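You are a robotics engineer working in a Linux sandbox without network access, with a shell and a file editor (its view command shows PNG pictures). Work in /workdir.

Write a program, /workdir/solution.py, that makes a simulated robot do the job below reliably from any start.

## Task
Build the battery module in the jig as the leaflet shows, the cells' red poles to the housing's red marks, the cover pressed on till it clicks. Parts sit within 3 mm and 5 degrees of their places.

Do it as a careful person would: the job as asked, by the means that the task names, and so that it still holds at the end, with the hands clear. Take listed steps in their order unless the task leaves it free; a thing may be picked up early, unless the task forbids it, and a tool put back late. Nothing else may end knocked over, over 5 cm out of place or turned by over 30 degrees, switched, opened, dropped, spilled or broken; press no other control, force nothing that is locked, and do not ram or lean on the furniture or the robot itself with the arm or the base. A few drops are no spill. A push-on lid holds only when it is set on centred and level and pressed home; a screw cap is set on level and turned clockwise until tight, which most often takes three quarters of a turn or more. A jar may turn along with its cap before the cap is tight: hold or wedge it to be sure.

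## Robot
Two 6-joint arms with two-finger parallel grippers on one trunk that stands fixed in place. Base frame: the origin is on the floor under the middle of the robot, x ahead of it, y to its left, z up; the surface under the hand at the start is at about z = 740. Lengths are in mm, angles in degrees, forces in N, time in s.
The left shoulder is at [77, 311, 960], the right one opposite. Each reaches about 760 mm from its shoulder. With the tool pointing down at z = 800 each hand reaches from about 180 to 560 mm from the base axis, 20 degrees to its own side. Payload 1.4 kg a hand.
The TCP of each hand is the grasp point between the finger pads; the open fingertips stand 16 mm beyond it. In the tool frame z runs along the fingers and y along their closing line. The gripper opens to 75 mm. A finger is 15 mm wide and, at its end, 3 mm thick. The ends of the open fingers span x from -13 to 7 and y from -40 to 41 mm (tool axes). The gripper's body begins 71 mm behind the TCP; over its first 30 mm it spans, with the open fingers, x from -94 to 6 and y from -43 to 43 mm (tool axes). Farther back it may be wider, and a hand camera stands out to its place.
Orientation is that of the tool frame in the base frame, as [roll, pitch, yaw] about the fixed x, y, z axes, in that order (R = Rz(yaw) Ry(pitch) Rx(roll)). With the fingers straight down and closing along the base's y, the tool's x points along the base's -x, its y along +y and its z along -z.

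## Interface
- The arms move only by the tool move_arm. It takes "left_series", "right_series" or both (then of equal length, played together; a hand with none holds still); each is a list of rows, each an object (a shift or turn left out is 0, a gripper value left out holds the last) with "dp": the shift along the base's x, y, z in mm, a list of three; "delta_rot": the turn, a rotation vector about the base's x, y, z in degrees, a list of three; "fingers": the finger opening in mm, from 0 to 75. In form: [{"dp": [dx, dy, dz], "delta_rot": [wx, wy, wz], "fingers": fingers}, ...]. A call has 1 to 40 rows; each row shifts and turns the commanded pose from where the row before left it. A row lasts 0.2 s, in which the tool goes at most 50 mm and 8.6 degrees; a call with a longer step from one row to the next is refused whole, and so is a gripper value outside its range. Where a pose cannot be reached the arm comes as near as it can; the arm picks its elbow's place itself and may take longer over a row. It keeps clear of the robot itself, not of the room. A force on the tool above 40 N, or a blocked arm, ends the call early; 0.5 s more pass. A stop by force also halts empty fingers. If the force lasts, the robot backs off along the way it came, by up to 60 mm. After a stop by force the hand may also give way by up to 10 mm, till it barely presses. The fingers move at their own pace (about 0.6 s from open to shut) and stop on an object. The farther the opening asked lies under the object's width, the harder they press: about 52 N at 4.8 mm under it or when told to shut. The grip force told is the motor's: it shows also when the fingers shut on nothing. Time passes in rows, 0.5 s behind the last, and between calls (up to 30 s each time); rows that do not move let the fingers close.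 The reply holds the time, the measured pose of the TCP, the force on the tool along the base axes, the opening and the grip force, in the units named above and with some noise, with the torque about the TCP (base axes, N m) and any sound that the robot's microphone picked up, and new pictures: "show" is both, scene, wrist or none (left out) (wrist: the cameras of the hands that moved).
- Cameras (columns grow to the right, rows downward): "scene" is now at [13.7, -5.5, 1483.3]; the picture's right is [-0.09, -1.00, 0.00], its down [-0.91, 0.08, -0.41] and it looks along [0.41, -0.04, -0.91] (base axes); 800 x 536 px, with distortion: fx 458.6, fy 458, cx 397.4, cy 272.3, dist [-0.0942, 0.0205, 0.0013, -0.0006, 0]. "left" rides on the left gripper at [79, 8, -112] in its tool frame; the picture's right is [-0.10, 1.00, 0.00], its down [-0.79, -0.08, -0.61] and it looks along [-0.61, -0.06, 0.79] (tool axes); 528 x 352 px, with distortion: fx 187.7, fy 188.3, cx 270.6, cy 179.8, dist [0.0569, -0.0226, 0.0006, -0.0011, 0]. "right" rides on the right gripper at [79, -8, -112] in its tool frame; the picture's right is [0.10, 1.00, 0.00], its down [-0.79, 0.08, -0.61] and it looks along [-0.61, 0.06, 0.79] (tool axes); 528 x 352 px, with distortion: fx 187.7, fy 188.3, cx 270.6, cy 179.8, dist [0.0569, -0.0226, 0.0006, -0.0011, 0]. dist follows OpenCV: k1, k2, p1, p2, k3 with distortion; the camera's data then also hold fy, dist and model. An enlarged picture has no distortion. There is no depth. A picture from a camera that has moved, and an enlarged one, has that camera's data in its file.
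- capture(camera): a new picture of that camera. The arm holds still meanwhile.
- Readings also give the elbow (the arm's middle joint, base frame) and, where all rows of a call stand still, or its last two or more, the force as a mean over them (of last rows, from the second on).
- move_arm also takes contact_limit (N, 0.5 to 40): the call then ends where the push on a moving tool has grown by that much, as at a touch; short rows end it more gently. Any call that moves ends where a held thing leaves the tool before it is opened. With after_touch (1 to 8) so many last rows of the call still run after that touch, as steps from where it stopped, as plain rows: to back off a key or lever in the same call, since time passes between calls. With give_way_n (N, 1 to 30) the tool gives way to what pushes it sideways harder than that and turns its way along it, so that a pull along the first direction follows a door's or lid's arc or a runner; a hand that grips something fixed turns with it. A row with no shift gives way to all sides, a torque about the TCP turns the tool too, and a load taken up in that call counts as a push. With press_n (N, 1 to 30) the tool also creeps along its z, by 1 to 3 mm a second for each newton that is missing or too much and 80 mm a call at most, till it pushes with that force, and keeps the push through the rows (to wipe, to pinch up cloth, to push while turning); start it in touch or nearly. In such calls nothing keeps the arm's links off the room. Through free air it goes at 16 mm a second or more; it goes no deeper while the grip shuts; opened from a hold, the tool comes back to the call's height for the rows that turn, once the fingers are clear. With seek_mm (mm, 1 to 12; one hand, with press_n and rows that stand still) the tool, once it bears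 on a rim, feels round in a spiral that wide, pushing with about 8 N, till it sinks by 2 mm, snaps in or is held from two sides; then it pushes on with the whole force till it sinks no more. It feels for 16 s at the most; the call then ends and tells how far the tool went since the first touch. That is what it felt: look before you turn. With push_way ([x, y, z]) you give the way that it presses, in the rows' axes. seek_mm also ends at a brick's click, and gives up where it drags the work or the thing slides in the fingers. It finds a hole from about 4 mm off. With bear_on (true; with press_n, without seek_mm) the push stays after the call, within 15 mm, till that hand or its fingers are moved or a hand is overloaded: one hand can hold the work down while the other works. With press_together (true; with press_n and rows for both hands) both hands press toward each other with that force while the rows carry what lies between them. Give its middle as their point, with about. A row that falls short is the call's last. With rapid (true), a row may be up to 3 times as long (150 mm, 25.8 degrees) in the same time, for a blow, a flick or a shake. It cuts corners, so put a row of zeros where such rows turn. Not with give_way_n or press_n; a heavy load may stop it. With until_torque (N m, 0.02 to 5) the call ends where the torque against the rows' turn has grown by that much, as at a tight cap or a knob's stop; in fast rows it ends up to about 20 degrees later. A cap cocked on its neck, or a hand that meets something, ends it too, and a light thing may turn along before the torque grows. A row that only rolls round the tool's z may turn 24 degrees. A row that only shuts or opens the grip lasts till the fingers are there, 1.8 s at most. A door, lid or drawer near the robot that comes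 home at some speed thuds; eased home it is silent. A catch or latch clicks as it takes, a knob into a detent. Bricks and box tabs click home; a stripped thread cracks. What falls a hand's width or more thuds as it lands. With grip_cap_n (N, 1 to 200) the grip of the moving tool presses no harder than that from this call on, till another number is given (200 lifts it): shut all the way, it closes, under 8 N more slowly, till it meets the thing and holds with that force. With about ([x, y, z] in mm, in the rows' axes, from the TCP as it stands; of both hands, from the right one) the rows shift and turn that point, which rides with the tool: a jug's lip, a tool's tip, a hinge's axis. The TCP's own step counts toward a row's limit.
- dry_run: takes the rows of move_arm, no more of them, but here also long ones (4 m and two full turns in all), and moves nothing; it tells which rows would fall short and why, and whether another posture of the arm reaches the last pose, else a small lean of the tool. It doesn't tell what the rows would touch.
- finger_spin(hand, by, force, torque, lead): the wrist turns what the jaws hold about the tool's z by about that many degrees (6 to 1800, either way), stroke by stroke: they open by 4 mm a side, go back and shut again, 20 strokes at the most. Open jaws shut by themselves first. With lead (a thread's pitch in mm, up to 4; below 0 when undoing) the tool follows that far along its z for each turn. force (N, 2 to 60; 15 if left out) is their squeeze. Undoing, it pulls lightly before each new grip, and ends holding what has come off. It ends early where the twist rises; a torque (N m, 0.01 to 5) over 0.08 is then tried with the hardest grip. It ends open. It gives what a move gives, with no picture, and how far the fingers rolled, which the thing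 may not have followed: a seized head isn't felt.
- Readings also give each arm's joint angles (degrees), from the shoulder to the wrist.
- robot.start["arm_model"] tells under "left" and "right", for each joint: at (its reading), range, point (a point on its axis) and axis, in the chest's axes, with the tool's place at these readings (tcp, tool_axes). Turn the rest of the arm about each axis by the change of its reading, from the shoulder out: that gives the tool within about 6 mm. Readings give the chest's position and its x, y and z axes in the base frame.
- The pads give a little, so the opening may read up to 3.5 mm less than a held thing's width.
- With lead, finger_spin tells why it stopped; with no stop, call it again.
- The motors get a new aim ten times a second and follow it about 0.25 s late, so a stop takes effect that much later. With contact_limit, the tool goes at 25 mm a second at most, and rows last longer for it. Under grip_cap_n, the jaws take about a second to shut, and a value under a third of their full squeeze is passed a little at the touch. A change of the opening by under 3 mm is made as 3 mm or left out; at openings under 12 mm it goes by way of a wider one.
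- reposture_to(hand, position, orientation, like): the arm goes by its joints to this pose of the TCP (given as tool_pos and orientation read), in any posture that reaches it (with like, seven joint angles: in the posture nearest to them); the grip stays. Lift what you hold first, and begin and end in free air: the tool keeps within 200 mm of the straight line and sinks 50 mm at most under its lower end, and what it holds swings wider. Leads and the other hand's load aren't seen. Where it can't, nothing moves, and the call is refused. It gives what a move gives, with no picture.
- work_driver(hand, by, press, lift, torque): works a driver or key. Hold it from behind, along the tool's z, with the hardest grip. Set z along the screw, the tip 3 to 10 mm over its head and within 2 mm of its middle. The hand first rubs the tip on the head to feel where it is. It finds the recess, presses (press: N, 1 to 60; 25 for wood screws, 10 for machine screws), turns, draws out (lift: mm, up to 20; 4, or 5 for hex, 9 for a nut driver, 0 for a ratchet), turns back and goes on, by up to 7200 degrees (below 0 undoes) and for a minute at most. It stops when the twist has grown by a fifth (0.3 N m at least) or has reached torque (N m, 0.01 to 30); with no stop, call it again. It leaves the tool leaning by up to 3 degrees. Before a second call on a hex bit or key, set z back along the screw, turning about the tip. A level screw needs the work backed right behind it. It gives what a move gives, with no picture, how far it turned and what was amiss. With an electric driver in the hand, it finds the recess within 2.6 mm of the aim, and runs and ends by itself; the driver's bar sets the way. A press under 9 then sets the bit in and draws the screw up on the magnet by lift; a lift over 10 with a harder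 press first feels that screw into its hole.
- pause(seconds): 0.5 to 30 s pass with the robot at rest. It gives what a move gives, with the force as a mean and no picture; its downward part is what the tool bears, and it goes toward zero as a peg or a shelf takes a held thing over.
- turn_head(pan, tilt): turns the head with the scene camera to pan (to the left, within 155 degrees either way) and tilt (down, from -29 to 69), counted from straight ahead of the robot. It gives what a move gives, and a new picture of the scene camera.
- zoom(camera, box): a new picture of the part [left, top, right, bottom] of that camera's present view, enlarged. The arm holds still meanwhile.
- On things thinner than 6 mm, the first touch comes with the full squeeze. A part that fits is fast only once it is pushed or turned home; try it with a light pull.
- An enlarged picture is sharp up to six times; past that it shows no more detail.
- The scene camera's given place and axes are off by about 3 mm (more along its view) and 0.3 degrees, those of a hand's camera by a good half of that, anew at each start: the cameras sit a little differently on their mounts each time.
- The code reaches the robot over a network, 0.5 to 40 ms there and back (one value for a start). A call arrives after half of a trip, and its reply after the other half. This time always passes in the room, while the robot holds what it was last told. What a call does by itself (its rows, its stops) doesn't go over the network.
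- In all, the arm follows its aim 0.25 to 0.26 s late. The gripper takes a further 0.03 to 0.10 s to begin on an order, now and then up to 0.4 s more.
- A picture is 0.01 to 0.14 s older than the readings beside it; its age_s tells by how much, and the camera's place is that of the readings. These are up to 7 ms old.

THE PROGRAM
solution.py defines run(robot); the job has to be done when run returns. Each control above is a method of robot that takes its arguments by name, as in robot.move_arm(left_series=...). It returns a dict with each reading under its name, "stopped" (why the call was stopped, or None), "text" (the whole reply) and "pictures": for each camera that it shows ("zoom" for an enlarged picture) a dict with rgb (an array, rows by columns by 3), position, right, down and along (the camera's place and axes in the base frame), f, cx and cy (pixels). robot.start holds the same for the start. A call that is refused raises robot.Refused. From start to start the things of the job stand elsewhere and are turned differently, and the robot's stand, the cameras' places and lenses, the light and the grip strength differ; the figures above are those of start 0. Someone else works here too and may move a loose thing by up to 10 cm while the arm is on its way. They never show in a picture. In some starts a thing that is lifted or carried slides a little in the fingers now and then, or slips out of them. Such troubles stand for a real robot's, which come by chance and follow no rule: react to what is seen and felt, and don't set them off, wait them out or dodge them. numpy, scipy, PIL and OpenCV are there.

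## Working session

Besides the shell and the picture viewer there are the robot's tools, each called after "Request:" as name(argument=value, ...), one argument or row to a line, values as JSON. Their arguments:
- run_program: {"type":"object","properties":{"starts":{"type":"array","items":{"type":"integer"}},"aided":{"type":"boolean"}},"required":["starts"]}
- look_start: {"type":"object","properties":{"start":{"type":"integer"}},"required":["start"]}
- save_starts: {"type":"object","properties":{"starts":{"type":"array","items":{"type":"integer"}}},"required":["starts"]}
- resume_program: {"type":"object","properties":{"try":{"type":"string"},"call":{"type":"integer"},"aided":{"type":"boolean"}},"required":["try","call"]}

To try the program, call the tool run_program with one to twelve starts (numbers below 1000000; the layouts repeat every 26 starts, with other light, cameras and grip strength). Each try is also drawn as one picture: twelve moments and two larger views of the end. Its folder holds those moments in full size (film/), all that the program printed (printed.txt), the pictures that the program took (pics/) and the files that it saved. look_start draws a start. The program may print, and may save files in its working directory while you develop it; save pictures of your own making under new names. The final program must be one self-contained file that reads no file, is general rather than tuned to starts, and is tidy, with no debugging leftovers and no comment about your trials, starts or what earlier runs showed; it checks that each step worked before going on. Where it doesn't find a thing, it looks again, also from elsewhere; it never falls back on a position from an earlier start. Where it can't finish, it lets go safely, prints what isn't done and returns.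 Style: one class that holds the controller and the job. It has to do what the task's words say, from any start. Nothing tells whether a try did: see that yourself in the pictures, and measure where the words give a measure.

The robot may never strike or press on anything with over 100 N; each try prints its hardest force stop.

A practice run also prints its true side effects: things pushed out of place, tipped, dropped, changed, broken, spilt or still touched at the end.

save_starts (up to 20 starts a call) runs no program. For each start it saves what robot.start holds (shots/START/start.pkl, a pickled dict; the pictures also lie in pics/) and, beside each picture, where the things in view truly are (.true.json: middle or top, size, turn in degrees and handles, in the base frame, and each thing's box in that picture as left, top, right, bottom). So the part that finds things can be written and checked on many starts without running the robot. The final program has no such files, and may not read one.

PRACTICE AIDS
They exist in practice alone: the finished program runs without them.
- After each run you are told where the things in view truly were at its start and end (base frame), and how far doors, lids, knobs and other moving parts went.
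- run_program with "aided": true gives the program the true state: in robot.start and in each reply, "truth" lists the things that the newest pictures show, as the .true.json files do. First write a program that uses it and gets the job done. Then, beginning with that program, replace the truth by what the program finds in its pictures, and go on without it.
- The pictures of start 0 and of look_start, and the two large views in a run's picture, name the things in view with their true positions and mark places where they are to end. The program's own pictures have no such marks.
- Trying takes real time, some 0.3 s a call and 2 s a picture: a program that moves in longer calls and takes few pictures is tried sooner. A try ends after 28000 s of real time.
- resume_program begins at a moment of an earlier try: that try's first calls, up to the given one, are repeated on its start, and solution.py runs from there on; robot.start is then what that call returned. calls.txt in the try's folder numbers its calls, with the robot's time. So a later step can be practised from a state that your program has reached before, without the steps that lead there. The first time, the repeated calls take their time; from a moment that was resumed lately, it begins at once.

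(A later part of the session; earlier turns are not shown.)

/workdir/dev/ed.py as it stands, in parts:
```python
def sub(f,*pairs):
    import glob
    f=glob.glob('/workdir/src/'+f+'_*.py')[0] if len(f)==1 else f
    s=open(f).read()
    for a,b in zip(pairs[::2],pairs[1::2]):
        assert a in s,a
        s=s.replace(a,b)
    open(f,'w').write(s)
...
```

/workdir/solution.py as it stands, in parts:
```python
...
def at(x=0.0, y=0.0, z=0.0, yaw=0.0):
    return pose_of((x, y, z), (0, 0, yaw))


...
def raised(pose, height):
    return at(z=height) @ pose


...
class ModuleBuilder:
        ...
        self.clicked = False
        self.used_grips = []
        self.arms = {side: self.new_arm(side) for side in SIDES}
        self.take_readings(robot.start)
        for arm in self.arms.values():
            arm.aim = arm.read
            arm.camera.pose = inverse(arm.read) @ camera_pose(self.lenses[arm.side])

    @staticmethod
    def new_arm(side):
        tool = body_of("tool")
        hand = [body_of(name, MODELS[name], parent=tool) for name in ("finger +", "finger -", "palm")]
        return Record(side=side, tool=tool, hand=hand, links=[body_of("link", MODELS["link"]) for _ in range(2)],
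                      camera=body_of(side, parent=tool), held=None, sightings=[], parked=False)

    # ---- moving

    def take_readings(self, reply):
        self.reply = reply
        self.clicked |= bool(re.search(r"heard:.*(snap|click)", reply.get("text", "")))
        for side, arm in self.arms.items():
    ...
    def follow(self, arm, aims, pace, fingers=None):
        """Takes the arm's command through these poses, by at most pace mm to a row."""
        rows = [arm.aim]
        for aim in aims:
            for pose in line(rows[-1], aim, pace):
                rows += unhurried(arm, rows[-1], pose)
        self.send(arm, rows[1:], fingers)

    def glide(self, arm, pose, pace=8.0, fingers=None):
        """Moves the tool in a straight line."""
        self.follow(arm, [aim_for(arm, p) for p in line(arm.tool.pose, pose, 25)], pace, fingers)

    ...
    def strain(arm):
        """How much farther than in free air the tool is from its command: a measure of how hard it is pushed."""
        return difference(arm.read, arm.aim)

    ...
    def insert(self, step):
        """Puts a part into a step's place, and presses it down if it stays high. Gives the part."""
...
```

```bash
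cd /workdir; sed -n 381,760p src/f_job.py
```

```text
        gaps = [min(room, np.linalg.norm(corners - point, axis=1).min()) for point in points]
        points = [point for point, gap in zip(points, gaps) if gap == max(gaps)][:3]
        return [at(*point - (shape.min(0) + shape.max(0))[:2] / 2, BENCH_Z - shape[:, 2].min()) @ turn
                for point in points for turn, shape in zip(turns, shapes)]

    def spots_for(self, part):
        """Poses in which a part can be set down: on the bench, or in a free slot of the rack.
        A low part that has fallen over may be let go at a slant, from which it rights itself."""
        rests = [] if upright(world(part)) else KINDS[part.name].rests
        if part.name == "separator" and not rests:
            others = [body for body in self.things if body is not part]
            slots = [self.fixtures["full rack"].pose @ slot @ at(yaw=yaw) for slot in RACK_SLOTS for yaw in (0, 180)]
            return [slot for slot in slots if clearance(apply(slot, [(0, 0, 35)]), others) > 8]
        slants = [pose_of(turn=turn_of(rest) / 6) for rest in rests if part.model.points[:, 2].max() < 20]
        return self.bench_spots(part, [at(yaw=yaw) @ rest for rest in [np.eye(4)] + slants + rests
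                                       for yaw in range(0, 360, 30)])

    def plan_ferry(self, part, step, grips):
        """Chooses one of these grips, each given with its merit, and a spot to set the part down at, such that
        its step's grip can take it there or after further moves. Gives the plan's merit, the grip and the spot."""
        pose = world(part)
        spots = self.spots_for(part)
        worth = np.array([self.step_grip(part, spot, step)[0] for spot in spots])
        if grips and not upright(pose):
            merits = np.array([[self.grip_merit(part, spot, grip) for grip in KINDS[part.name].grips] for spot in spots])
            for _ in range(2):
                by_grip = np.minimum(merits, worth[:, None]).max(0)
                worth = np.maximum(worth, 0.4 * np.minimum(merits, by_grip).max(1))
        plans = []
        for (merit, grip), (onward, spot) in product(grips, zip(worth, spots)):
            if onward > 0:
                ease = 1 - np.linalg.norm(difference(spot, pose)[3:]) / 1500
                plans.append((min(merit, onward, self.grip_merit(part, spot, grip)) * ease, grip, spot))
        plans = sorted((plan for plan in plans if plan[0] > 0), key=lambda plan: plan[0])
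        while plans:
            merit, grip, spot = plans.pop()
            if part in self.standing() and self.meets_body(pose, grip):
                plans = [plan for plan in plans if plan[1] is not grip]
            elif not self.meets_body(spot, grip):
                return merit, grip, spot
        return 0, None, None

    def ferry_grips(self, part):
        """The grips with which a part can be shifted, each with its merit. One that has been used counts for less."""
        options = [(self.grip_merit(part, world(part), grip) / 2 ** sum(grip is used for used in self.used_grips), grip)
                   for grip in KINDS[part.name].grips]
        return [option for option in options if option[0] > 0]

    def choose(self, step):
        """A part for a step, a grip on it and, if it has to be shifted or stood up first, the spot for that."""
        front, place = apply(self.housing.pose, (-150, 0, 0)), self.place_of(step)[:3, 3]
        parts = [body for body in self.loose_parts() if body.name == step.name]
        parts.sort(key=lambda body: (np.linalg.norm((middle_of(body) - place)[:2]) > 60, not upright(world(body)),
                                     np.linalg.norm(middle_of(body) - front)))
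        for part in parts:
            merit, grip = self.step_grip(part, world(part), step)
            if merit > -10 and self.meets_body(world(part), grip):
                merit = -np.inf
            if merit < 9:
                better, ferry_grip, spot = self.plan_ferry(part, step, self.ferry_grips(part))
                if better > max(0, merit + 3):
                    self.used_grips.append(ferry_grip)
                    return part, ferry_grip, spot
            if merit > (-10 if part is parts[-1] else 0):
                part.pose = part.pose @ at(yaw=grip.turn)
                grip.pose = at(yaw=-grip.turn) @ grip.pose
                return part, grip, None
        raise Setback(f"no {step.name} is in sight and within reach")

    def place_of(self, step):
        """Where a part belongs, going by where the parts that it fits onto truly are."""
        nominal = self.housing.pose @ step.place
        shifts = [difference(world(self.placed[s.label]) @ inverse(s.place) @ step.place, nominal)
                  for s in STEPS if s.label in step.on]
        return moved(nominal, np.mean(shifts, axis=0) * (1, 1, 0, 0, 0, 1)) if shifts else nominal

    # ---- handling

    def pick(self, part, grip):
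        """Takes a part, steering the open fingers round it by sight; gives the arm that holds it."""
        arm = self.arms[grip.side]
        self.park(*(other for other in self.arms.values() if other is not arm))
        tips = apply(world(part) @ grip.pose, (0, 0, FINGER_TIP))
        above = corners_of(part)[:, 2].max() - tips[2] + 8
        hover = within_reach(arm, raised(world(part) @ grip.pose, above + 25), 10)
        self.travel(arm, hover, grip.width + KINDS[part.name].spare)
        target = None if part.parent else part
        seen = self.look(arm, middle_of(part), 14, target, from_head=True)
        for body in seen:
            if body in self.loose_parts() and absent([body], 0.4 if body is target else 0.1):
                raise Setback(f"a {body.name} is no longer where it was seen")
        slack = 2.2
        for _ in range(14):
            if not seen or absent([part.parent or part], 0.3) or (target and support([target]) < 0.25):
                raise Setback(f"the {part.name} is no longer where it was seen")
            error = difference(within_reach(arm, world(part) @ grip.pose, 10), arm.tool.pose)
            print("   approach", error, self.strain(arm)[:3])
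            height, aside, high = -error[2], np.linalg.norm(error[:2]), -error[2] > min(12, above - 3)
            if height < (7 if self.touching(arm) else 1.5) and aside < slack:
                break
            self.check_free(arm)
            if self.touching(arm):
                self.follow(arm, [raised(arm.read, 3)], 3)
            elif high:
                self.note_lag(arm)
                keep = above if height > above + 10 or (height > above - 5 and aside > 3) else 5
                self.nudge(arm, np.r_[0.75 * error[:2], keep - height, error[3:]])
            elif aside < slack:
                self.nudge(arm, np.r_[0.3 * error[:2], 0.5 - height, 0, 0, 0])
            else:
                self.nudge(arm, np.r_[0.6 * error[:2], 0.6 * (3 - height), 0, 0, 0])
            slack += 0.4 * (not high)
            seen = self.look(arm, middle_of(part), 4, target)
        else:
            raise Setback(f"the fingers don't get round the {part.name}")
        in_hand = inverse(arm.tool.pose) @ world(part)
        self.set_fingers(arm, 0)
        if not max(1, grip.width - 4.5) < arm.opening < grip.width + 2.5:
            raise Setback(f"the fingers didn't close on the {part.name}")
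        arm.held, arm.grip, part.parent, part.pose = part, grip, arm.tool, centred(in_hand, grip)
        self.glide(arm, raised(arm.tool.pose, 25), 5)
        self.look(arm, middle_of(part), 8)
        return arm

    def draw_back(self, arm, opening):
        """Eases off, opens the fingers this wide and lifts them clear."""
        self.follow(arm, [arm.read], 5)
        if arm.held:
            self.unload(arm)
        self.set_fingers(arm, opening)
        self.follow(arm, [raised(arm.aim, 20)], 4)
        self.glide(arm, raised(arm.tool.pose, 20), fingers=60 if opening < 60 else 75)

    def put_down(self, arm, spot):
        """Sets the held part on the bench, or into a slot of the rack."""
        part = arm.held
        rack = self.fixtures["full rack"] if apply(spot, part.model.points)[:, 2].min() > BENCH_Z + 4 else None
        gate, slack, leeway = (14, 1.2, 2) if rack else (0, 5, 6)
        self.deliver(arm, step_of(None, part.name, inverse(self.housing.pose) @ spot, [], gate,
                                  release=KINDS[part.name].spare, slack=slack, leeway=leeway))
        part.pose = moved(part.pose, difference(spot, part.pose) * (0, 0, 1, 1, 1, 0))
        attach(part, rack)

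    def deliver(self, arm, step):
        """Carries the held part to a step's place, lowers it in and lets go."""
        part = arm.held
        self.bring(arm, step)
        for k, (x, y, push) in enumerate(self.TRIES):
            if self.lower(arm, step, at(x, y), push):
                break
            if k and world(part)[2, 3] - self.place_of(step)[2, 3] < step.guided:
                break
            self.follow(arm, [raised(arm.read, 12), raised(arm.read, 9)], 3)
            self.note_lag(arm)
            self.watch(arm, step)
        else:
            raise Setback(f"the {part.name} doesn't go into its place")
        self.draw_back(arm, arm.grip.width + step.release)

    def bring(self, arm, step):
        """Takes the held part through a step's way points, each of them only once it is lined up at the last."""
        part, place = arm.held, self.place_of(step)
        for k, (x, y, z) in enumerate(step.entry):
            goal = moved(place, np.r_[self.housing.pose[:3, :3] @ (x, y, z + step.gate), 0, 0, 0])
            (self.glide if k else self.travel)(arm, goal @ inverse(part.pose))
            for again in range(5):
                self.check_free(arm)
                self.watch(arm, step, 5 if k or again else 12, place)
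                error = difference(goal, world(part))
                print("   bring", error, self.strain(arm)[:3])
                if k + 1 == len(step.entry) or (abs(error[1]) < 2 and error[2] < 4 and abs(error[5]) < 3):
                    break
                self.nudge(arm, 0.75 * error, world(part)[:3, 3])
            self.note_lag(arm)

    def watch(self, arm, step, doubt=3, place=None):
        """Looks at the held part and at what lies under it. A close fit isn't tried blind."""
        under = (world(arm.held) if place is None else place)[:3, 3]
        if not self.look(arm, (under + middle_of(arm.held)) / 2, doubt, from_head=True) and step.gate:
            raise Setback(f"the place for the {arm.held.name} isn't seen from the hand")
        if step.gate and arm.held.shown[0] > 40 and support([arm.held], 0) < 0.15:
            raise Setback(f"the {arm.held.name} doesn't sit in the fingers as it should")

    def lower(self, arm, step, offset, push):
        """Steers the held part down into its place, a look to each small step; tells whether it got there.
        It pushes with about push N at the most."""
        part, blocked = arm.held, 0
        length = np.abs(part.model.points[:, :2]).max()
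        for _ in range(45):
            error = difference(offset @ self.place_of(step), world(part))
            height, over, before = -error[2], -error[2] - step.gate, arm.read[2, 3]
            off = (np.abs(error[:2]).max() + 0.7 * length * np.radians(abs(error[5]))) / step.slack
            if over > 2 and not self.touching(arm):
                self.note_lag(arm, 0.6)
            print("   lower", error, "over %.1f strain" % over, self.strain(arm), self.reply[arm.side + "_ft_force"])
            if height < step.drop if step.drop else self.touching(arm) and height < step.leeway + 0.16 * push:
                return True
            if blocked > (1 if off > 2 else 4):
                return False
            if over < 5 and np.linalg.norm(error[:2]) > 15:
                raise Setback(f"the {part.name} has strayed from its place")
            if over > 2:
                sink = max(1.5, 0.35 * over)
            else:
                sink = np.clip(height - step.drop, 2.5, 2.5 if over > -3 else 7) / max(1, off) ** 2
            sink = max(sink, 1, 0.1 * push * blocked)
            self.steer(arm, error, min(sink, (push - arm.force[2]) / 1.8, push + 4 - self.strain(arm)[2]), over)
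            if blocked == 3:
                self.wiggle(arm)
            blocked = blocked + 1 if self.touching(arm) and arm.read[2, 3] > before - 1 else 0
            self.watch(arm, step)
        return False

    def steer(self, arm, error, sink, over):
        """One step down that lessens the held part's error. Near a close fit, over mm above it, the step is gentler.
        The soft wrist gives way outwards under a push, so the command is drawn in as the push grows."""
        strain, shift, turn = self.strain(arm), 0.75 * error[:2], 0.7 * error[3:]
        if self.touching(arm):
            out = outward(arm, arm.read)[:2]
            shift, strain[:2] = 1.2 * error[:2] - sink * out, strain[:2] - max(0, strain[2]) * out
        if over < 2 or self.touching(arm):
            shift = np.clip(shift, strain[:2] - 6, strain[:2] + 6)
        if over < 8 or self.touching(arm):
            turn = np.clip(0.6 * error[3:], -0.5, 0.5) * (np.abs(error[3:]) > (0.8, 0.8, 0.3))
        self.nudge(arm, np.r_[shift, -sink, turn], world(arm.held)[:3, 3])

    def wiggle(self, arm):
        """Takes the command round in a spiral, out and back, so that a part that stands on a rim slips in."""
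        turns = np.linspace(0, 1, 37)[1:]
        circle = 5 * np.sin(np.pi * turns) * np.exp(6j * np.pi * turns)
        self.send(arm, [at(z.real, z.imag) @ arm.aim for z in circle])

    def press(self, part, force):
        """Presses on a part with the closed fingers, up to this force or till the cover clicks; gives the arm."""
        arm = self.arms["right"]
        self.park(self.arms["left"])
        top = apply(world(part), KINDS[part.name].top)
        yaw = np.degrees(np.arctan2(*(top - SHOULDER)[1::-1])) if part.name == "cover" else 0
        touch = tool_pose(top, yaw, 24) @ at(x=-6, z=-FINGER_TIP)
        self.travel(arm, raised(touch, 22), 0)
        for k in range(8):
            if not self.look(arm, top, 5 if k else 12, from_head=True):
                raise Setback("the housing isn't seen from the hand")
            error = difference(touch, arm.tool.pose)
            if error[2] > -7 and np.linalg.norm(error[:2]) < 1.5:
                break
            self.nudge(arm, np.r_[0.75 * error[:2], 0.6 * (error[2] + 3), 0, 0, 0])
        self.note_lag(arm)
        for _ in range(20):
            if arm.force[2] > force or (self.clicked and part.name == "cover"):
                break
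            drift = difference(touch, arm.tool.pose)[:2]
            self.follow(arm, [at(*np.clip(0.5 * drift, -1, 1), -2.5) @ arm.aim], 1.5)
            print("   press", self.strain(arm), arm.tool.pose[:3, 3] - touch[:3, 3], arm.force)
        self.draw_back(arm, 0)
        return arm

    # ---- the steps

    def fetch(self, step):
        """Picks up a part for a step, after shifting it within reach or standing it up if need be."""
        for _ in range(5):
            part, grip, spot = self.choose(step)
            fallen = not upright(world(part))
            arm = self.pick(part, grip)
            if spot is None:
                return arm
            self.put_down(arm, spot)
            if fallen:
                if KINDS[part.name].period == 360:  # which way round it is may not have shown while it lay
                    self.things.remove(part)
                self.take_stock()
        raise Setback(f"the {step.name} can't be brought within reach")

    def seat_error(self, part, step):
        """How far a part is off its place: sideways, upwards, and in its turn."""
        error = difference(world(part), self.place_of(step))
        turn = wrap(yaw_of(world(part)) - yaw_of(self.place_of(step)), KINDS[part.name].period)
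        return np.linalg.norm(error[:2]), error[2], abs(turn) * (KINDS[part.name].period >= 180)

    def seated(self, part, step):
        aside, height, turn = self.seat_error(part, step)
        return upright(world(part)) and aside < 3 and height < 2.5 and turn < 5 and support([part]) > 0.35

    def insert(self, step):
        """Puts a part into a step's place, and presses it down if it stays high. Gives the part."""
        arm = self.fetch(step)
        part, self.clicked = arm.held, False
        try:
            self.deliver(arm, step)
        except Setback:
            if arm.held or self.seat_error(part, step)[0] > 3:
                raise
            self.draw_back(arm, arm.opening + 6)
        for force in (12, 25, None):
            part.pose = moved(part.pose, difference(self.place_of(step), part.pose) * (0.5, 0.5, 1, 1, 1, 0))
            self.look(arm, middle_of(part), 4, part, from_head=True)
            print("   placed", difference(part.pose, self.place_of(step)), support([part]))
            if self.seated(part, step):
                return part
            aside, height, _ = self.seat_error(part, step)
            if not force or aside > 3 or height < 2.5:
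                raise Setback(f"the {part.name} isn't seen to sit in its place")
            arm = self.press(part, force)

    def free_hands(self, step):
        """Sets down what a hand still holds, and takes the hands away."""
        for arm in self.arms.values():
            if arm.held:
                self.glide(arm, raised(arm.tool.pose, 45), 4)
                grip = Record(**dict(vars(arm.grip), pose=inverse(arm.held.pose)))
                spot = self.plan_ferry(arm.held, step, [(np.inf, grip)])[2]
                self.put_down(arm, self.bench_spots(arm.held, [world(arm.held)])[0] if spot is None else spot)
            elif not arm.parked:
                self.draw_back(arm, arm.opening + 6)
            self.park(arm)

    def do_step(self, step):
        """Does a step, starting it afresh after each setback; tells whether it is done."""
        self.used_grips = []
        for attempt in range(self.ATTEMPTS):
            try:
                if attempt:
                    self.free_hands(step)
                if attempt or not self.housing:
                    self.take_stock()
                if not self.housing:
                    raise Setback("the jig isn't in sight")
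                if step.label not in self.placed:
                    there = [body for body in self.loose_parts() if body.name == step.name and self.seated(body, step)]
                    self.accept(there[0] if there else self.insert(step), step)
                if step.name == "cover" and not self.clicked:
                    self.press(self.placed["cover"], 32)
                    if not self.clicked:
                        raise Setback("the cover hasn't clicked")
                return True
            except (Setback, self.robot.Refused) as setback:
                print(f"{step.label}: {setback}")
        return False

    def accept(self, part, step):
        attach(part, self.housing)
        self.placed[step.label], part.place = part, step.place
        part.pose = moved(part.pose, difference(part.place, part.pose) * (0, 0, 1, 1, 1, 0))

    def withdraw(self, step):
        """Ends with both hands empty and clear of the work."""
        for attempt in range(4):
            try:
                for arm in self.arms.values():
                    if arm.held and attempt == 3:
                        self.draw_back(arm, arm.opening + 10)
                return self.free_hands(step)
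            except (Setback, self.robot.Refused) as setback:
                print(f"withdrawing: {setback}")

    def build(self):
        self.get_ready()
        for k, step in enumerate(STEPS):
            if not self.do_step(step):
                print("Not done:", ", ".join(later.label for later in STEPS[k:]))
                break
        else:
            print("The module is built and its cover has clicked.")
        self.withdraw(step)


def run(robot):
    ModuleBuilder(robot).build()
```

```bash
cd /workdir; cat mk.py; cat dev/hook.py; cat dev/lib.py; cat dev/ed.py; cat dev/mkdrop2.py; cat n.sh l.sh; ls dev
```

```text
"""mk.py final | dev [until=label] [from=RUN_START:label] [keep=0]"""
import sys,glob,base64,zlib,re
sys.path.insert(0,'/workdir/dev')
from sheet import rundir
src='\n\n'.join(open(f).read() for f in sorted(glob.glob('/workdir/src/[a-f]_*.py')))
if sys.argv[1]!='final':
    o=dict(a.split('=') for a in sys.argv[2:]); res=''
    if 'from' in o:
        r,l=o['from'].split(':'); res=base64.b64encode(zlib.compress(open(rundir(r)+'/state_%s.pkl'%l.replace(' ',''),'rb').read())).decode()
        print(rundir(r),[x for x in open(rundir(r)+'/log.txt') if x.startswith('== '+l)])
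    src+=open('/workdir/dev/hook.py').read()+'UNTIL=%r\nKEEP=%s\nRESUME=%r\n'%(o.get('until'),o.get('keep',1),res)
    if 'extra' in o: src+=open(o['extra']).read()
compile(src,'s','exec'); open('/workdir/solution.py','w').write(src)
import os; os.system('python /workdir/dev/lint.py /workdir/solution.py')


# ======================================================================== DEV HOOKS
import pickle, time, os, traceback, sys, io
np.set_printoptions(precision=1,suppress=True,linewidth=220)
_refine=refine; _N=[0]; _S=[None]
def _draw(s):
    im=np.clip(s.view.rgb,0,255); im=(255*(im/255)**.75).astype(np.uint8)
    p,g=misfit(s); px=project(s.view,p)
    for (u,v),ok in zip(px,np.abs(g)<4*s.noise): cv2.circle(im,(int(u*16),int(v*16)),14,(0,255,255) if ok else (255,0,255),-1,cv2.LINE_AA,4)
    if s.view.camera.name!='scene': im=im[::-1,::-1]
    else: im=im[:,130:670]
    return cv2.resize(im,(int(im.shape[1]*354/im.shape[0]),354),interpolation=cv2.INTER_AREA)
class _P(pickle.Pickler):
    def persistent_id(s,o):
        if type(o) is Record:
            for k,m in MODELS.items():
                if o is m: return k
class _U(pickle.Unpickler):
    def persistent_load(s,k): return MODELS[k]
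def _dumps(o):
    f=io.BytesIO(); _P(f).dump(o); return f.getvalue()
def refine(*a):
    _S[0]=_refine(*a); return _S[0]
_print=print
def log(*a):
    with open('log.txt','a') as f: _print(*a,file=f)
def print(*a):
    log(*a)
    if not str(a[0]).startswith(' '): _print(*a)
_TN={'cell':'prismatic cell','separator':'cell separator','frame':'pole frame','board':'sense board','bar':'bus bar','red pillar':'red terminal pillar','black pillar':'black terminal pillar','cover':'vented cover'}
class _R:
    def __init__(s,r,n): s.r=r; s.n=n; s.start=r.start; s.Refused=r.Refused; s.pics=[]; s.truth=r.start.get('truth')
    def __getattr__(s,k):
        def f(**kw):
            s.n+=1; r=getattr(s.r,k)(**kw)
            if r.get('truth'): s.truth=r['truth']
            if k=='zoom':
                p=r['pictures']['zoom']; s.pics.append({**p,'kw':kw,'truth':r.get('truth'),'rgb':cv2.imencode('.jpg',p['rgb'],[1,95,cv2.IMWRITE_JPEG_SAMPLING_FACTOR,cv2.IMWRITE_JPEG_SAMPLING_FACTOR_444])[1]})
            if k=='move_arm':
                h='left' if 'left_series' in kw else 'right'
                extra=[l for l in r['text'].split('\n') if l and not l.startswith(('left_','right_','left joints','right joints','clock','chest','head','truth'))]
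                log('     c%d'%s.n,sys._getframe(3).f_code.co_name,sys._getframe(4).f_code.co_name,h[0],len(kw[h+'_series']),np.array(r[h+'_tool_pos']),'F',np.array(r[h+'_ft_force']),'w',r[h+'_width'],r[h+'_grip_force'],r['stopped'] or '',*[e[:200] for e in extra])
            return r
        return f
def _vs_truth(b,truth):
    if isinstance(truth,dict): truth=truth.get('things')
    c=[t for t in truth or [] if t['name']==_TN.get(b.name) and 'centre' in t]
    if not c: return ''
    t=min(c,key=lambda t:np.linalg.norm(middle_of(b)-t['centre']))
    return 'T%s'%np.r_[middle_of(b)-t['centre'],wrap(yaw_of(world(b))-t.get('yaw',0)-90,KINDS[b.name].period),t.get('tilt',0)].round(0)
def _sup(b): return '%s:%.2f/%d'%(b.name[:4].strip()+('*' if b.parent and b.parent.name=='tool' else ''),support([b]),b.shown.sum())
class Dev(ModuleBuilder):
    def __init__(s,robot):
        if RESUME: s.robot=robot; s.reply=robot.start
        else: super().__init__(robot)
    def send(s,arm,aims,fingers=None):
        try: super().send(arm,aims,fingers)
        finally:
            with open('moves.pkl','ab') as f: pickle.dump(dict(n=s.robot.n,side=arm.side,aims=aims,read=arm.read,F=s.reply[arm.side+'_ft_force'],T=s.reply[arm.side+'_torque'],q=s.reply[arm.side+'_joint angles'],who=[sys._getframe(k).f_code.co_name for k in (1,2,3)],clock=s.reply['clock']),f)
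    def _state(s):
        d={k:v for k,v in vars(s).items() if k not in('robot','reply')}; d['n']=s.robot.n
        d['lenses']={k:{**v,'rgb':np.zeros(v['rgb'].shape[:2]+(0,))} for k,v in s.lenses.items()}
        return d
    def _save(s,what,before):
        _N[0]+=1; os.makedirs('v',exist_ok=True)
        if KEEP: pickle.dump((what,before,s.robot.pics),open('v/%d.pkl'%_N[0],'wb'))
        if _S[0]:
            im=np.ascontiguousarray(np.hstack([_draw(x) for x in _S[0]])); cv2.putText(im,str(_N[0]),(3,15),0,.5,(255,255,0))
            cv2.imwrite('v/%d.jpg'%_N[0],im[...,::-1])
        return '      #%d'%_N[0]
    def look(s,arm,point,doubt,target=None,from_head=False):
        before=_dumps((s._state(),(arm,point,doubt,target,from_head))); keep=s.robot.pics; s.robot.pics=[]; part=arm.held or target
        t0,p0,c0=arm.tool.pose,part and part.pose,time.process_time()
        seen=super().look(arm,point,doubt,target,from_head); c0=time.process_time()-c0
        log(s._save('look',before),'d%d'%doubt,'' if seen else 'UNSEEN',*[_sup(b) for b in seen if b is not part and b.shown.sum()>15],_sup(part) if part else '','|',
            *['%s%s'%(n,d) for n,d in [('tool',difference(arm.tool.pose,t0))]+([('part',difference(part.pose,p0))] if part else []) if np.abs(d).max()>.7],_vs_truth(part,s.robot.truth) if part else '','%.1fs'%c0 if c0>2 else '')
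        s.robot.pics=keep+s.robot.pics if s._stock else []
        return seen
    _stock=False
    def examine(s,name,camera,spot):
        c0=time.process_time(); b=super().examine(name,camera,spot)
        log('      examine',name,camera.name,np.round(spot[:2]),_sup(b),'%.2f'%b.score,twist_of(b.pose),'%.1fs'%(time.process_time()-c0)); return b
    def take_stock(s):
        s.park(*s.arms.values()); before=_dumps((s._state(),())); s.robot.pics=[]; Dev._stock=True
        try: super().take_stock()
        finally:
            Dev._stock=False; _S[0]=None; log(s._save('take_stock',before),'stock',len(s.robot.pics),'pictures')
        truth=[t for p in s.robot.pics for t in ((p['truth'].get('things') if isinstance(p['truth'],dict) else p['truth']) or [])]
        for b in s.things:
            if not b.parent or b.name=='separator': log('   has',b.name,twist_of(world(b)),_sup(b) if hasattr(b,'shown') else '',_vs_truth(b,truth))
        if any(map(s.missing,KINDS)): print('MISSING',*filter(s.missing,KINDS))
    def get_ready(s):
        if RESUME:
            import base64,zlib
            d=_U(io.BytesIO(zlib.decompress(base64.b64decode(RESUME)))).load(); s.robot.n=d.pop('n'); vars(s).update(d)
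        else: super().get_ready()
    def choose(s,step):
        if step.label==UNTIL: raise KeyboardInterrupt
        c0=time.process_time(); before=_dumps((s._state(),(step,))); part,grip,spot=super().choose(step); s.robot.pics=[]; _S[0]=None
        log(s._save('choose',before),'choose',twist_of(world(part)),grip.side,'merit %.1f'%s.grip_merit(part,world(part),grip),'q',joints_of(grip.side,world(part)@grip.pose),'' if spot is None else 'FERRY %s'%twist_of(spot),'%.1fs'%(time.process_time()-c0))
        return part,grip,spot
    def do_step(s,step):
        if step.label in s.placed: return True
        a=s.arms['right']; p=a.parked; s.send(a,[a.aim]); a.parked=p
        open('state_%s.pkl'%step.label.replace(' ',''),'wb').write(_dumps(s._state()))
        log('==',step.label,'call',s.robot.n,'t',int(time.time()-_T0)); Dev.label=step.label
        return super().do_step(step)
_T0=time.time()
def run(robot):
    d=Dev(_R(robot,0))
    try: d.build()
    except KeyboardInterrupt: d.park(*d.arms.values())
    except Exception: print(traceback.format_exc()[-900:])
    log('real',time.time()-_T0)
import sys,pickle,json,os,time,glob
sys.path.insert(0,'/workdir/dev'); sys.path.insert(0,'/workdir')
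for f in sorted(glob.glob('/workdir/src/[a-e]_*.py')): exec(compile(open(f).read(),f,'exec'))
from sheet import load,rundir
from tile import tile
np.set_printoptions(precision=2,suppress=True,linewidth=200)
def draw(s,scale=1):
    im=cv2.resize(np.clip(s.view.rgb,0,255).astype(np.uint8),None,fx=scale,fy=scale,interpolation=cv2.INTER_CUBIC)
    p,g=misfit(s); px=(project(s.view,p)+.5)*scale-.5
    for (u,v),ok in zip(px,np.abs(g)<4*s.noise): cv2.circle(im,(int(u*16),int(v*16)),16,(0,255,255) if ok else (255,0,255),-1,cv2.LINE_AA,4)
    return im
def redraw(v,b,sc,scale=1):
    s=sample_edges(v,b,sc); match_edges(s,3); return draw(s,scale)
def pic(run,n):
    f=glob.glob(rundir(run)+'/pics/%03d_*.png'%n)[0]; j=json.load(open(f[:-3]+'json')); j=j.get('camera',j) if isinstance(j.get('camera'),dict) else j
    return dict(j,rgb=cv2.imread(f)[...,::-1])
def hview(run,n):
    p=pic(run,n); return view_of(p,body_of("scene",None,camera_pose(p)),880)
class _U(pickle.Unpickler):
    def persistent_load(s,k): return MODELS[k]
def fit(run,n):
    vs,b,sc,u=_U(open(rundir(run)+'/v/%d.pkl'%n,'rb')).load()
    for v in vs: v.rgb=cv2.imdecode(v.rgb,1).astype(np.float32)
    for v in vs: v.vivid=vivid(v.rgb); v.scale=v.f/(880 if v.camera.name=='scene' else 170)
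    for v in vs: v.mat=widened(~widened(~colour_mask(v.rgb, "green"), 3), 25) | (v.camera.name == "scene")
    return vs,b,sc,u
def state(run,l): return _U(open(rundir(run)+'/state_%s.pkl'%l,'rb')).load()
# ---- replay of saved calls (new hook)
_f='/workdir/src/f_job.py'; exec(compile(open(_f).read(),_f,'exec'))
import io
class Mock:
    Refused=KeyError
    def __init__(s,pics): s.pics=list(pics); s.used=[]
    def dry_run(s,**k): return {'text':''}
    def zoom(s,camera,box):
        c=[p for p in s.pics if p['kw']['camera']==camera]
        p=min(c,key=lambda p:np.abs(np.array(p['kw']['box'])-box).sum()); s.used.append(p)
        return {'pictures':{'zoom':{**p,'rgb':cv2.imdecode(p['rgb'],1)}}}
def replay(run,n):
    what,before,pics=pickle.load(open(rundir(run)+'/v/%d.pkl'%n,'rb'))
    d,args=_U(io.BytesIO(before)).load(); b=ModuleBuilder.__new__(ModuleBuilder); b.used_grips=[]; vars(b).update(d); b.robot=Mock(pics)
    return b,what,args
def builder(run,label):
    b=ModuleBuilder.__new__(ModuleBuilder); b.used_grips=[]; vars(b).update(state(run,label)); b.robot=Mock([]); return b
_refine0=refine; LAST=[None]
def refine(*a):
    LAST[0]=_refine0(*a); return LAST[0]
def sup(b): return '%s:%.2f/%d'%(b.name[:4].strip()+('*' if b.parent and b.parent.name=='tool' else ''),support([b]),b.shown.sum())
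def sub(f,*pairs):
    import glob
    f=glob.glob('/workdir/src/'+f+'_*.py')[0] if len(f)==1 else f
    s=open(f).read()
    for a,b in zip(pairs[::2],pairs[1::2]):
        assert a in s,a
        s=s.replace(a,b)
    open(f,'w').write(s)
def between(f,a,b,new):
    import glob
    f=glob.glob('/workdir/src/'+f+'_*.py')[0] if len(f)==1 else f
    s=open(f).read(); i=s.index(a); j=s.index(b,i+1) if b else len(s)
    open(f,'w').write(s[:i]+new+s[j:])
"""mkdrop2.py 'label:x,y,z' ... -> dev/drop.py (practice only: lets go in the first carry of these steps)"""
import sys
D={a.split(':')[0]:eval(a.split(':')[1]) for a in sys.argv[1:]}
open('/workdir/dev/drop.py','w').write('''
_D=%r
_travel=Dev.travel
def _tr(s,arm,goal,fingers=None):
    if arm.held and Dev.label in _D:
        x,y,z=_D.pop(Dev.label); s.glide(arm,at(0,0,z)@arm.tool.pose,20); s.glide(arm,at(x,y)@arm.tool.pose,20); s.set_fingers(arm,75); s.set_fingers(arm,0)
    return _travel(s,arm,goal,fingers)
Dev.travel=_tr
'''%D)
#!/bin/bash
# n.sh RUN from to [grep -v] : one line per look+action, without bystanders' supports
W=300 ./m.sh "$1" "$2" "$3" "$4" | sed -E 's/ [a-z]+:[0-9.]+\/[0-9]+( [a-z]+:[0-9.]+\/[0-9]+)* ([a-z]+\*?:[0-9.]+\/[0-9]+ \|)/ \2/' | python3 -c "
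import sys,re
out=''
for l in sys.stdin:
    l=l.strip()
    def small(m):
        v=[float(x) for x in m[2].split()]
        return '' if max(map(abs,v))<${TH:-1.6} else m[1]+'['+' '.join('%d'%round(x) for x in v)+'] '
    l=re.sub(r'(tool|part)\[([^\]]*)\] ?',small,l).replace('| ','')
    out+=(' ' if re.match('(lower|approach|bring|placed)',l) else '\n')+re.sub(r'^(l|a|b)(ower|pproach|ring) ',r'\1',l)
print(re.sub(r' over \S+','',out))"
#!/bin/bash
# l.sh RUN 'from' 'to' [grep -v pattern]
d=$(python -c "import sys;sys.path.insert(0,'/workdir/dev');from sheet import rundir;print(rundir('$1'))")
sed -n "/== $2/,/== ${3:-zzz}/p" $d/log.txt | grep -Ev "${4:-^\$}" | sed -E 's/ +/ /g; s/\[ /[/g; s/\. /  /g; s/ +/ /g; s/ follow//' | cut -c1-${W:-200}
arm7.pkl
arm7_0.pkl
arm7_3.pkl
arm7_7.pkl
arm8_0.pkl
arm8_3.pkl
base.py
bundle.py
cams.pkl
drop.py
e1.py
e2.py
e3.py
e4.py
e5.py
ed.py
fr.py
fz.py
hook.py
hook_v1.py
lib.py
lint.py
meas.py
mkdrop.py
mkdrop2.py
mock.py
mv.py
params.json
plot.py
pmodels.py
r1.py
refit.py
s1.py
s2.py
sheet.py
show.py
sight.pkl
sight.py
sight2.py
sight3.pkl
st.py
sv.py
sv_22_0.pkl
sv_22_2.pkl
sv_23_1.pkl
sv_23_10.pkl
sv_23_11.pkl
sv_23_3.pkl
sv_23_4.pkl
sv_23_5.pkl
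sv_23_6.pkl
sv_23_7.pkl
sv_23_8.pkl
sv_23_9.pkl
t.py
t1.py
t10.py
t11.py
t12.py
t13.py
t14.py
t15.py
t16.py
t17.py
t18.py
t19.py
t2.py
t3.py
t30.py
t31.py
t316.py
t32.py
t33.py
t34.py
t4.py
t40.py
t41.py
t42.py
t43.py
t44.py
t45.py
t5.py
t6.py
t7.py
t8.py
t9.py
trunk.py
x_fric.py
x_id.py
x_osc.py
x_press.py
```

```bash
cd /workdir; tail -40 runs/036_start40/log.txt | cut -c1-330; rm -rf runs/03[0-3]_*/pics
```

```text
     c1230 follow nudge l 4 [ 318.5 -113.9  778. ] F [-0.7  0.7  3.1] w 69.6 0.0 
      #148 d4  full:0.86/38 hous:0.95/106 sepa:0.57/38 | tool[ 0.4 -1.   0.5 -0.2 -0.5 -0.1] part[-0.4  0.4 -0.6  0.1 -1.6 -1.4] T[-11.   3.   6. -86.  90.] 
   approach [ -3.3   2.4 -15.4   1.4  -2.3  -1.3] [1.5 0.1 8. ]
     c1232 follow nudge l 2 [ 318.7 -114.   778.3] F [-1.   1.5  2.9] w 69.6 0.0 
      #149 d4  full:0.80/42 hous:0.96/108 sepa:0.56/39 | part[ 0.5 -0.4  0.1  0.9 -0.6  0.8] T[-10.   2.   6. -88.  90.] 
   approach [ -3.2   1.2 -16.6   1.9  -2.3  -0.3] [ 2.7 -1.9 -2.7]
     c1234 follow nudge l 2 [ 318.7 -113.9  778.2] F [0.6 2.  1.9] w 69.6 0.1 
      #150 d4  full:0.72/43 hous:0.96/106 cell:0.75/16 sepa:0.69/50 | part[-0.5 -0.5 -0.   0.9 -1.3  1.8] T[-11.   1.   5. -86.  90.] 
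   approach [ -3.9  -1.2 -17.5   2.8  -3.5   1.4] [ 2.4 -0.8 -1.8]
     c1236 follow nudge l 2 [ 318.6 -113.9  778.1] F [-0.2  1.8  2.5] w 69.6 0.1 
      #151 d4  full:0.71/44 hous:0.95/106 sepa:0.77/56 | part[ 0.3  0.2 -0.2  0.  -0.6  1.4] T[-10.   0.   5. -82.  90.] 
   approach [ -3.3  -2.  -17.8   2.8  -3.9   2.7] [ 2.8  0.9 -1. ]
     c1238 follow nudge l 1 [ 318.6 -113.8  778. ] F [-0.3  2.2  1.7] w 69.6 0.0  left hand out of reach, approached as far as the arm can: row 1 (row 1: the arm would meet the robot's body; short by 3.0 mm and 6.0 degrees)
      #152 d4  full:0.68/46 hous:0.95/109 sepa:0.77/56 | T[ -9.   1.   5. -81.  90.] 
   approach [ -2.2  -2.  -18.1   2.8  -4.1   3.1] [0. 0. 0.]
     c1240 follow nudge l 5 [ 317.9 -116.8  768. ] F [-0.8  6.7  1.9] w 69.6 0.1 
      #153 d4  hous:0.94/95 sepa:0.62/12 | T[-10.   0.   4. -80.  90.] 
   approach [-2.2  0.1 -9.7  1.1 -2.   2.2] [ 1.  -1.5  3.1]
     c1242 follow nudge l 2 [ 316.9 -115.4  764.6] F [0.5 0.9 2.7] w 69.6 0.0 
      #154 d4  hous:0.95/92 sepa:0.00/0 | T[-10.   0.   4. -78.  90.] 
separator 2: the separator is no longer where it was seen
Not done: separator 2, separator 3, frame, board, bar 1, bar 3, bar 2, red pillar, black pillar, cover
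     c1244 follow draw_back l 1 [ 319.3 -111.3  765.9] F [ 0.8 -7.4 -2.6] w 69.6 0.0 
     c1245 set_fingers draw_back l 2 [ 319.4 -112.8  765.9] F [-0.7 -3.3 -4.1] w 74.7 0.0 
     c1246 follow draw_back l 6 [ 320.1 -114.5  770.1] F [ 0.2 -5.3 -3.4] w 74.7 0.1  left hand out of reach, approached as far as the arm can: row 3 (row 3: the arm would meet the robot's body; short by 3.0 mm and 0.0 degrees)
     c1247 follow glide l 3 [ 319.9 -114.3  770.4] F [ 1.  -7.5 -3.4] w 74.7 0.0  left hand out of reach, approached as far as the arm can: row 1 (row 1: the arm would meet the robot's body; short by 6.0 mm and 0.0 degrees)
withdrawing: the left arm fell short
     c1248 follow draw_back l 1 [ 319.9 -114.2  770.5] F [ 1.  -8.2 -3.1] w 74.7 0.1 
     c1249 set_fingers draw_back l 2 [ 319.9 -114.2  770.5] F [ 0.6 -7.1 -4.1] w 74.7 0.1 
     c1250 follow draw_back l 6 [ 319.9 -114.2  770.5] F [ 0.3 -6.4 -2.9] w 74.7 0.2  left hand out of reach, approached as far as the arm can: row 1 (row 1: the arm would meet the robot's body; short by 3.0 mm and 0.0 degrees)
withdrawing: the left arm fell short
     c1251 follow draw_back l 1 [ 319.9 -114.2  770.6] F [ 0.8 -7.3 -2.7] w 74.7 0.1 
     c1252 set_fingers draw_back l 2 [ 319.9 -114.2  770.6] F [ 0.9 -6.2 -4.1] w 74.7 0.1 
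     c1253 follow draw_back l 6 [ 320.  -113.9  770.7] F [ 0.7 -6.2 -3.1] w 74.7 0.0  left hand out of reach, approached as far as the arm can: row 1 (row 1: the arm would meet the robot's body; short by 4.0 mm and 0.0 degrees)
withdrawing: the left arm fell short
     c1254 follow draw_back l 1 [ 320.  -113.8  770.7] F [ 0.5 -5.  -2.5] w 74.7 0.0 
     c1255 set_fingers draw_back l 2 [ 320.  -113.8  770.8] F [ 0.8 -4.8 -2.6] w 74.7 0.1 
     c1256 follow draw_back l 6 [ 320.  -113.8  770.8] F [ 0.5 -5.  -2.8] w 74.7 0.0  left hand out of reach, approached as far as the arm can: row 2 (row 2: the arm would meet the robot's body; short by 4.0 mm and 0.0 degrees)
withdrawing: the left arm fell short
real 1717.1885776519775
```

```bash
cd /workdir; cp -r src src_v2; cat > /tmp/e.py <<'EOF'
import sys; sys.path.insert(0,'/workdir/dev')
from ed import *
sub('f','''    @staticmethod
    def touching(arm):
        """Whether the tool is pushed up by more than the joints' friction accounts for."""
        return arm.force[2] > 4
''','''    def touching(self, arm):
        """Whether the tool is pushed up by more than the joints' friction accounts for."""
        return arm.force[2] > (4 if self.strain(arm)[2] > 1.2 else 6.5)
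''','''        for arm in self.arms.values():
            if arm.held:
                self.glide(arm, raised(arm.tool.pose, 45), 4)
''','''        for arm in self.arms.values():
            if not arm.parked and "robot's body" in self.reply["text"]:
                self.follow(arm, [at(x=25, z=10) @ arm.read], 4)
            if arm.held:
                self.glide(arm, raised(arm.tool.pose, 45), 4)
''')
sub('/workdir/mk.py','''if sys.argv[1]!='final':''','''if sys.argv[1]=='final': src=re.sub(r'(?m)^ *print\\("   .*\\n','',src)
else:''')
EOF
python /tmp/e.py; python mk.py final; grep -n 'print(' solution.py; python dev/lint.py solution.py x; cat dev/t44.py dev/t45.py; grep -n "stock\|has separator" runs/036_start40/log.txt | cut -c1-200 | head -60
```

```text
1703:                print(f"{step.label}: {setback}")
1720:                print(f"withdrawing: {setback}")
1726:                print("Not done:", ", ".join(later.label for later in STEPS[k:]))
1729:            print("The module is built and its cover has clicked.")
752 long 121
1393 long 121
from lib import *
out=pickle.load(open('/workdir/runs/035_start0/trunk.pkl','rb'))
R=[]
for q,t in out:
    L=links_at('right',q); P=apply(L[-1],PALM_POINTS); bad='meet the robot' in t
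    if not bad and 'in reach' not in t: print(t[:150]); continue
    i=P[:,0].argmin()
    R.append((bad,*P[i],*L[2][:3,3],np.hypot(P[:,0],P[:,1]).min()))
R=np.array(R); print(len(R),R[:,0].sum())
for name,v in (('palm x',R[:,1]),('palm r',R[:,7]),('both',np.minimum(R[:,1],R[:,4]-40)),('both r',np.minimum(R[:,7],np.hypot(R[:,4],R[:,5])-40))):
    print(name,'bad',np.sort(v[R[:,0]>0])[::-1][:12].round(),'good',np.sort(v[R[:,0]==0])[:60:5].round())
B=R[R[:,0]>0]; print(B[np.argsort(-np.minimum(B[:,1],B[:,4]-40))[:8]].round())
print([(q.round()) for q,t in out if 'meet the robot' in t and apply(tool_at('right',q),PALM_POINTS)[:,0].min()>130][:8])
from lib import *
step=[s for s in STEPS if s.name=='frame'][0]
for d in sorted(glob.glob('/workdir/runs/03[34]_start*')):
    if not os.path.exists(d+'/state_frame.pkl'): continue
    r='%d_%s'%(int(d[14:17]),d.split('start')[1]); b=builder(r,'frame'); p,g,spot=b.choose(step); t=world(p)@g.pose
    if g.leans: t=within_reach(b.arms[g.side],t,10)
    z=apply(t@inverse(g.pose),p.model.points)[:,2].min()-740
    L=open(d+'/log.txt').read().split('== frame')[1]; F=re.search(r'set_fingers pick.*F \[([^\]]*)\]',L)[1].split()
    print(r,p.pose[:2,3].round(),g.width,'ferry'*(spot is not None),'m %.1f dig %.1f'%(b.grip_merit(p,world(p),g),z),*F)
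35:      #8 stock 15 pictures
40:   has separator [617.5 180.2 747.7   1.9   0.    0.1] sepa:0.81/50 T[-3. -5. -0.  0.  2.]
41:   has separator [617.8 225.1 747.7  -1.8  -0.    0.1] sepa:0.70/49 T[-2. -5. -0.  0.  2.]
50:   has separator [ 450.5   96.2  742.5   -2.3 -127.2 -126.4] sepa:0.92/75 T[ -1.  -4.   0. -77.  90.]
186:      #49 stock 17 pictures
191:   has separator [513.4 -24.9 763.5  -0.   -0.    1.1] sepa:0.79/15 T[-2. -3. -1.  1.  0.]
200:   has separator [537.3 265.2 745.   67.8 -59.1 -75.3] sepa:0.93/55 T[ -6.  -7.   7. -31.  90.]
201:   has separator [450.4  96.2 742.5 -90.1   1.5   0.9] sepa:0.94/74 T[ -1.  -4.   0. -85.  90.]
266:      #64 stock 45 pictures
271:   has separator [515.  -25.6 763.5  -0.   -0.    0.1] sepa:0.00/0 T[-0. -4. -1.  0.  0.]
280:   has separator [537.3 265.4 745.   68.7 -58.3 -75.3] sepa:0.89/57 T[ -6.  -7.   7. -34.  90.]
281:   has separator [ 373.2  -49.8  750.3 -104.    21.5  -33.3] sepa:0.71/74 T[ -2.  -3.   1. -54.  90.]
323:      #71 stock 46 pictures
328:   has separator [515.3 -25.5 763.5  -0.   -0.    0. ] sepa:0.00/0 T[ 0. -3. -1.  0.  0.]
337:   has separator [537.5 265.5 744.7 -57.5 -68.   70.3] sepa:0.87/59 T[ -6.  -7.   7. -35.  90.]
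338:   has separator [ 373.1  -49.8  750.4 -104.    21.5  -33.3] sepa:0.71/74 T[ -2.  -3.   1. -54.  90.]
378:      #78 stock 42 pictures
383:   has separator [515.4 -25.6 763.5  -0.   -0.   -0. ] sepa:0.00/0 T[ 0. -4. -1. -0.  0.]
392:   has separator [481.2 263.2 751.4 -71.9  76.  -59.5] sepa:0.80/70 T[ -5.  -6.   5. -33.  90.]
393:   has separator [381.8 -22.3 743.5 -65.8  81.4 -85.2] sepa:0.71/74 T[-2. -3.  1. 21. 90.]
459:      #93 stock 48 pictures
464:   has separator [515.5 -25.9 763.5  -0.1   0.   -0.1] sepa:0.67/8 T[ 1. -4. -1. -0.  0.]
473:   has separator [481.2 263.2 751.3 -71.8  76.  -59.5] sepa:0.79/72 T[ -5.  -6.   5. -33.  90.]
474:   has separator [346.8 -29.1 742.7  31.7 113.3 109.2] sepa:0.71/75 T[ 0. -3. -1. 60. 90.]
550:      #125 stock 14 pictures
555:   has separator [515.5 -26.  763.5  -0.    0.   -0. ] sepa:0.00/0 T[ 1. -4. -1. -0.  0.]
564:   has separator [379.3 -86.1 746.  -52.5 -70.4 104.5] sepa:0.86/73 T[ -6.  -0.  12. -66.  90.]
565:   has separator [481.1 263.2 751.6 -71.9  76.  -59.5] sepa:0.79/71 T[ -5.  -6.   6. -33.  90.]
591:      #132 stock 14 pictures
596:   has separator [515.5 -26.  763.5  -0.    0.   -0. ] sepa:0.00/0 T[ 1. -4. -1. -0.  0.]
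605:   has separator [379.3 -86.1 746.   60.9 -45.5 -47.1] sepa:0.88/74 T[ -6.  -0.  12. -66.  90.]
606:   has separator [537.4 265.2 745.   67.9 -59.1 -75.3] sepa:0.93/55 T[ -6.  -7.   7. -31.  90.]
638:      #141 stock 14 pictures
643:   has separator [515.5 -26.  763.5  -0.    0.   -0. ] sepa:0.00/0 T[ 1. -4. -1. -0.  0.]
652:   has separator [379.3 -86.1 746.   60.8 -45.5 -47.1] sepa:0.88/74 T[ -6.  -0.  12. -66.  90.]
653:   has separator [481.2 263.2 751.3 -71.8  76.  -59.5] sepa:0.79/72 T[ -5.  -7.   5. -33.  90.]
```

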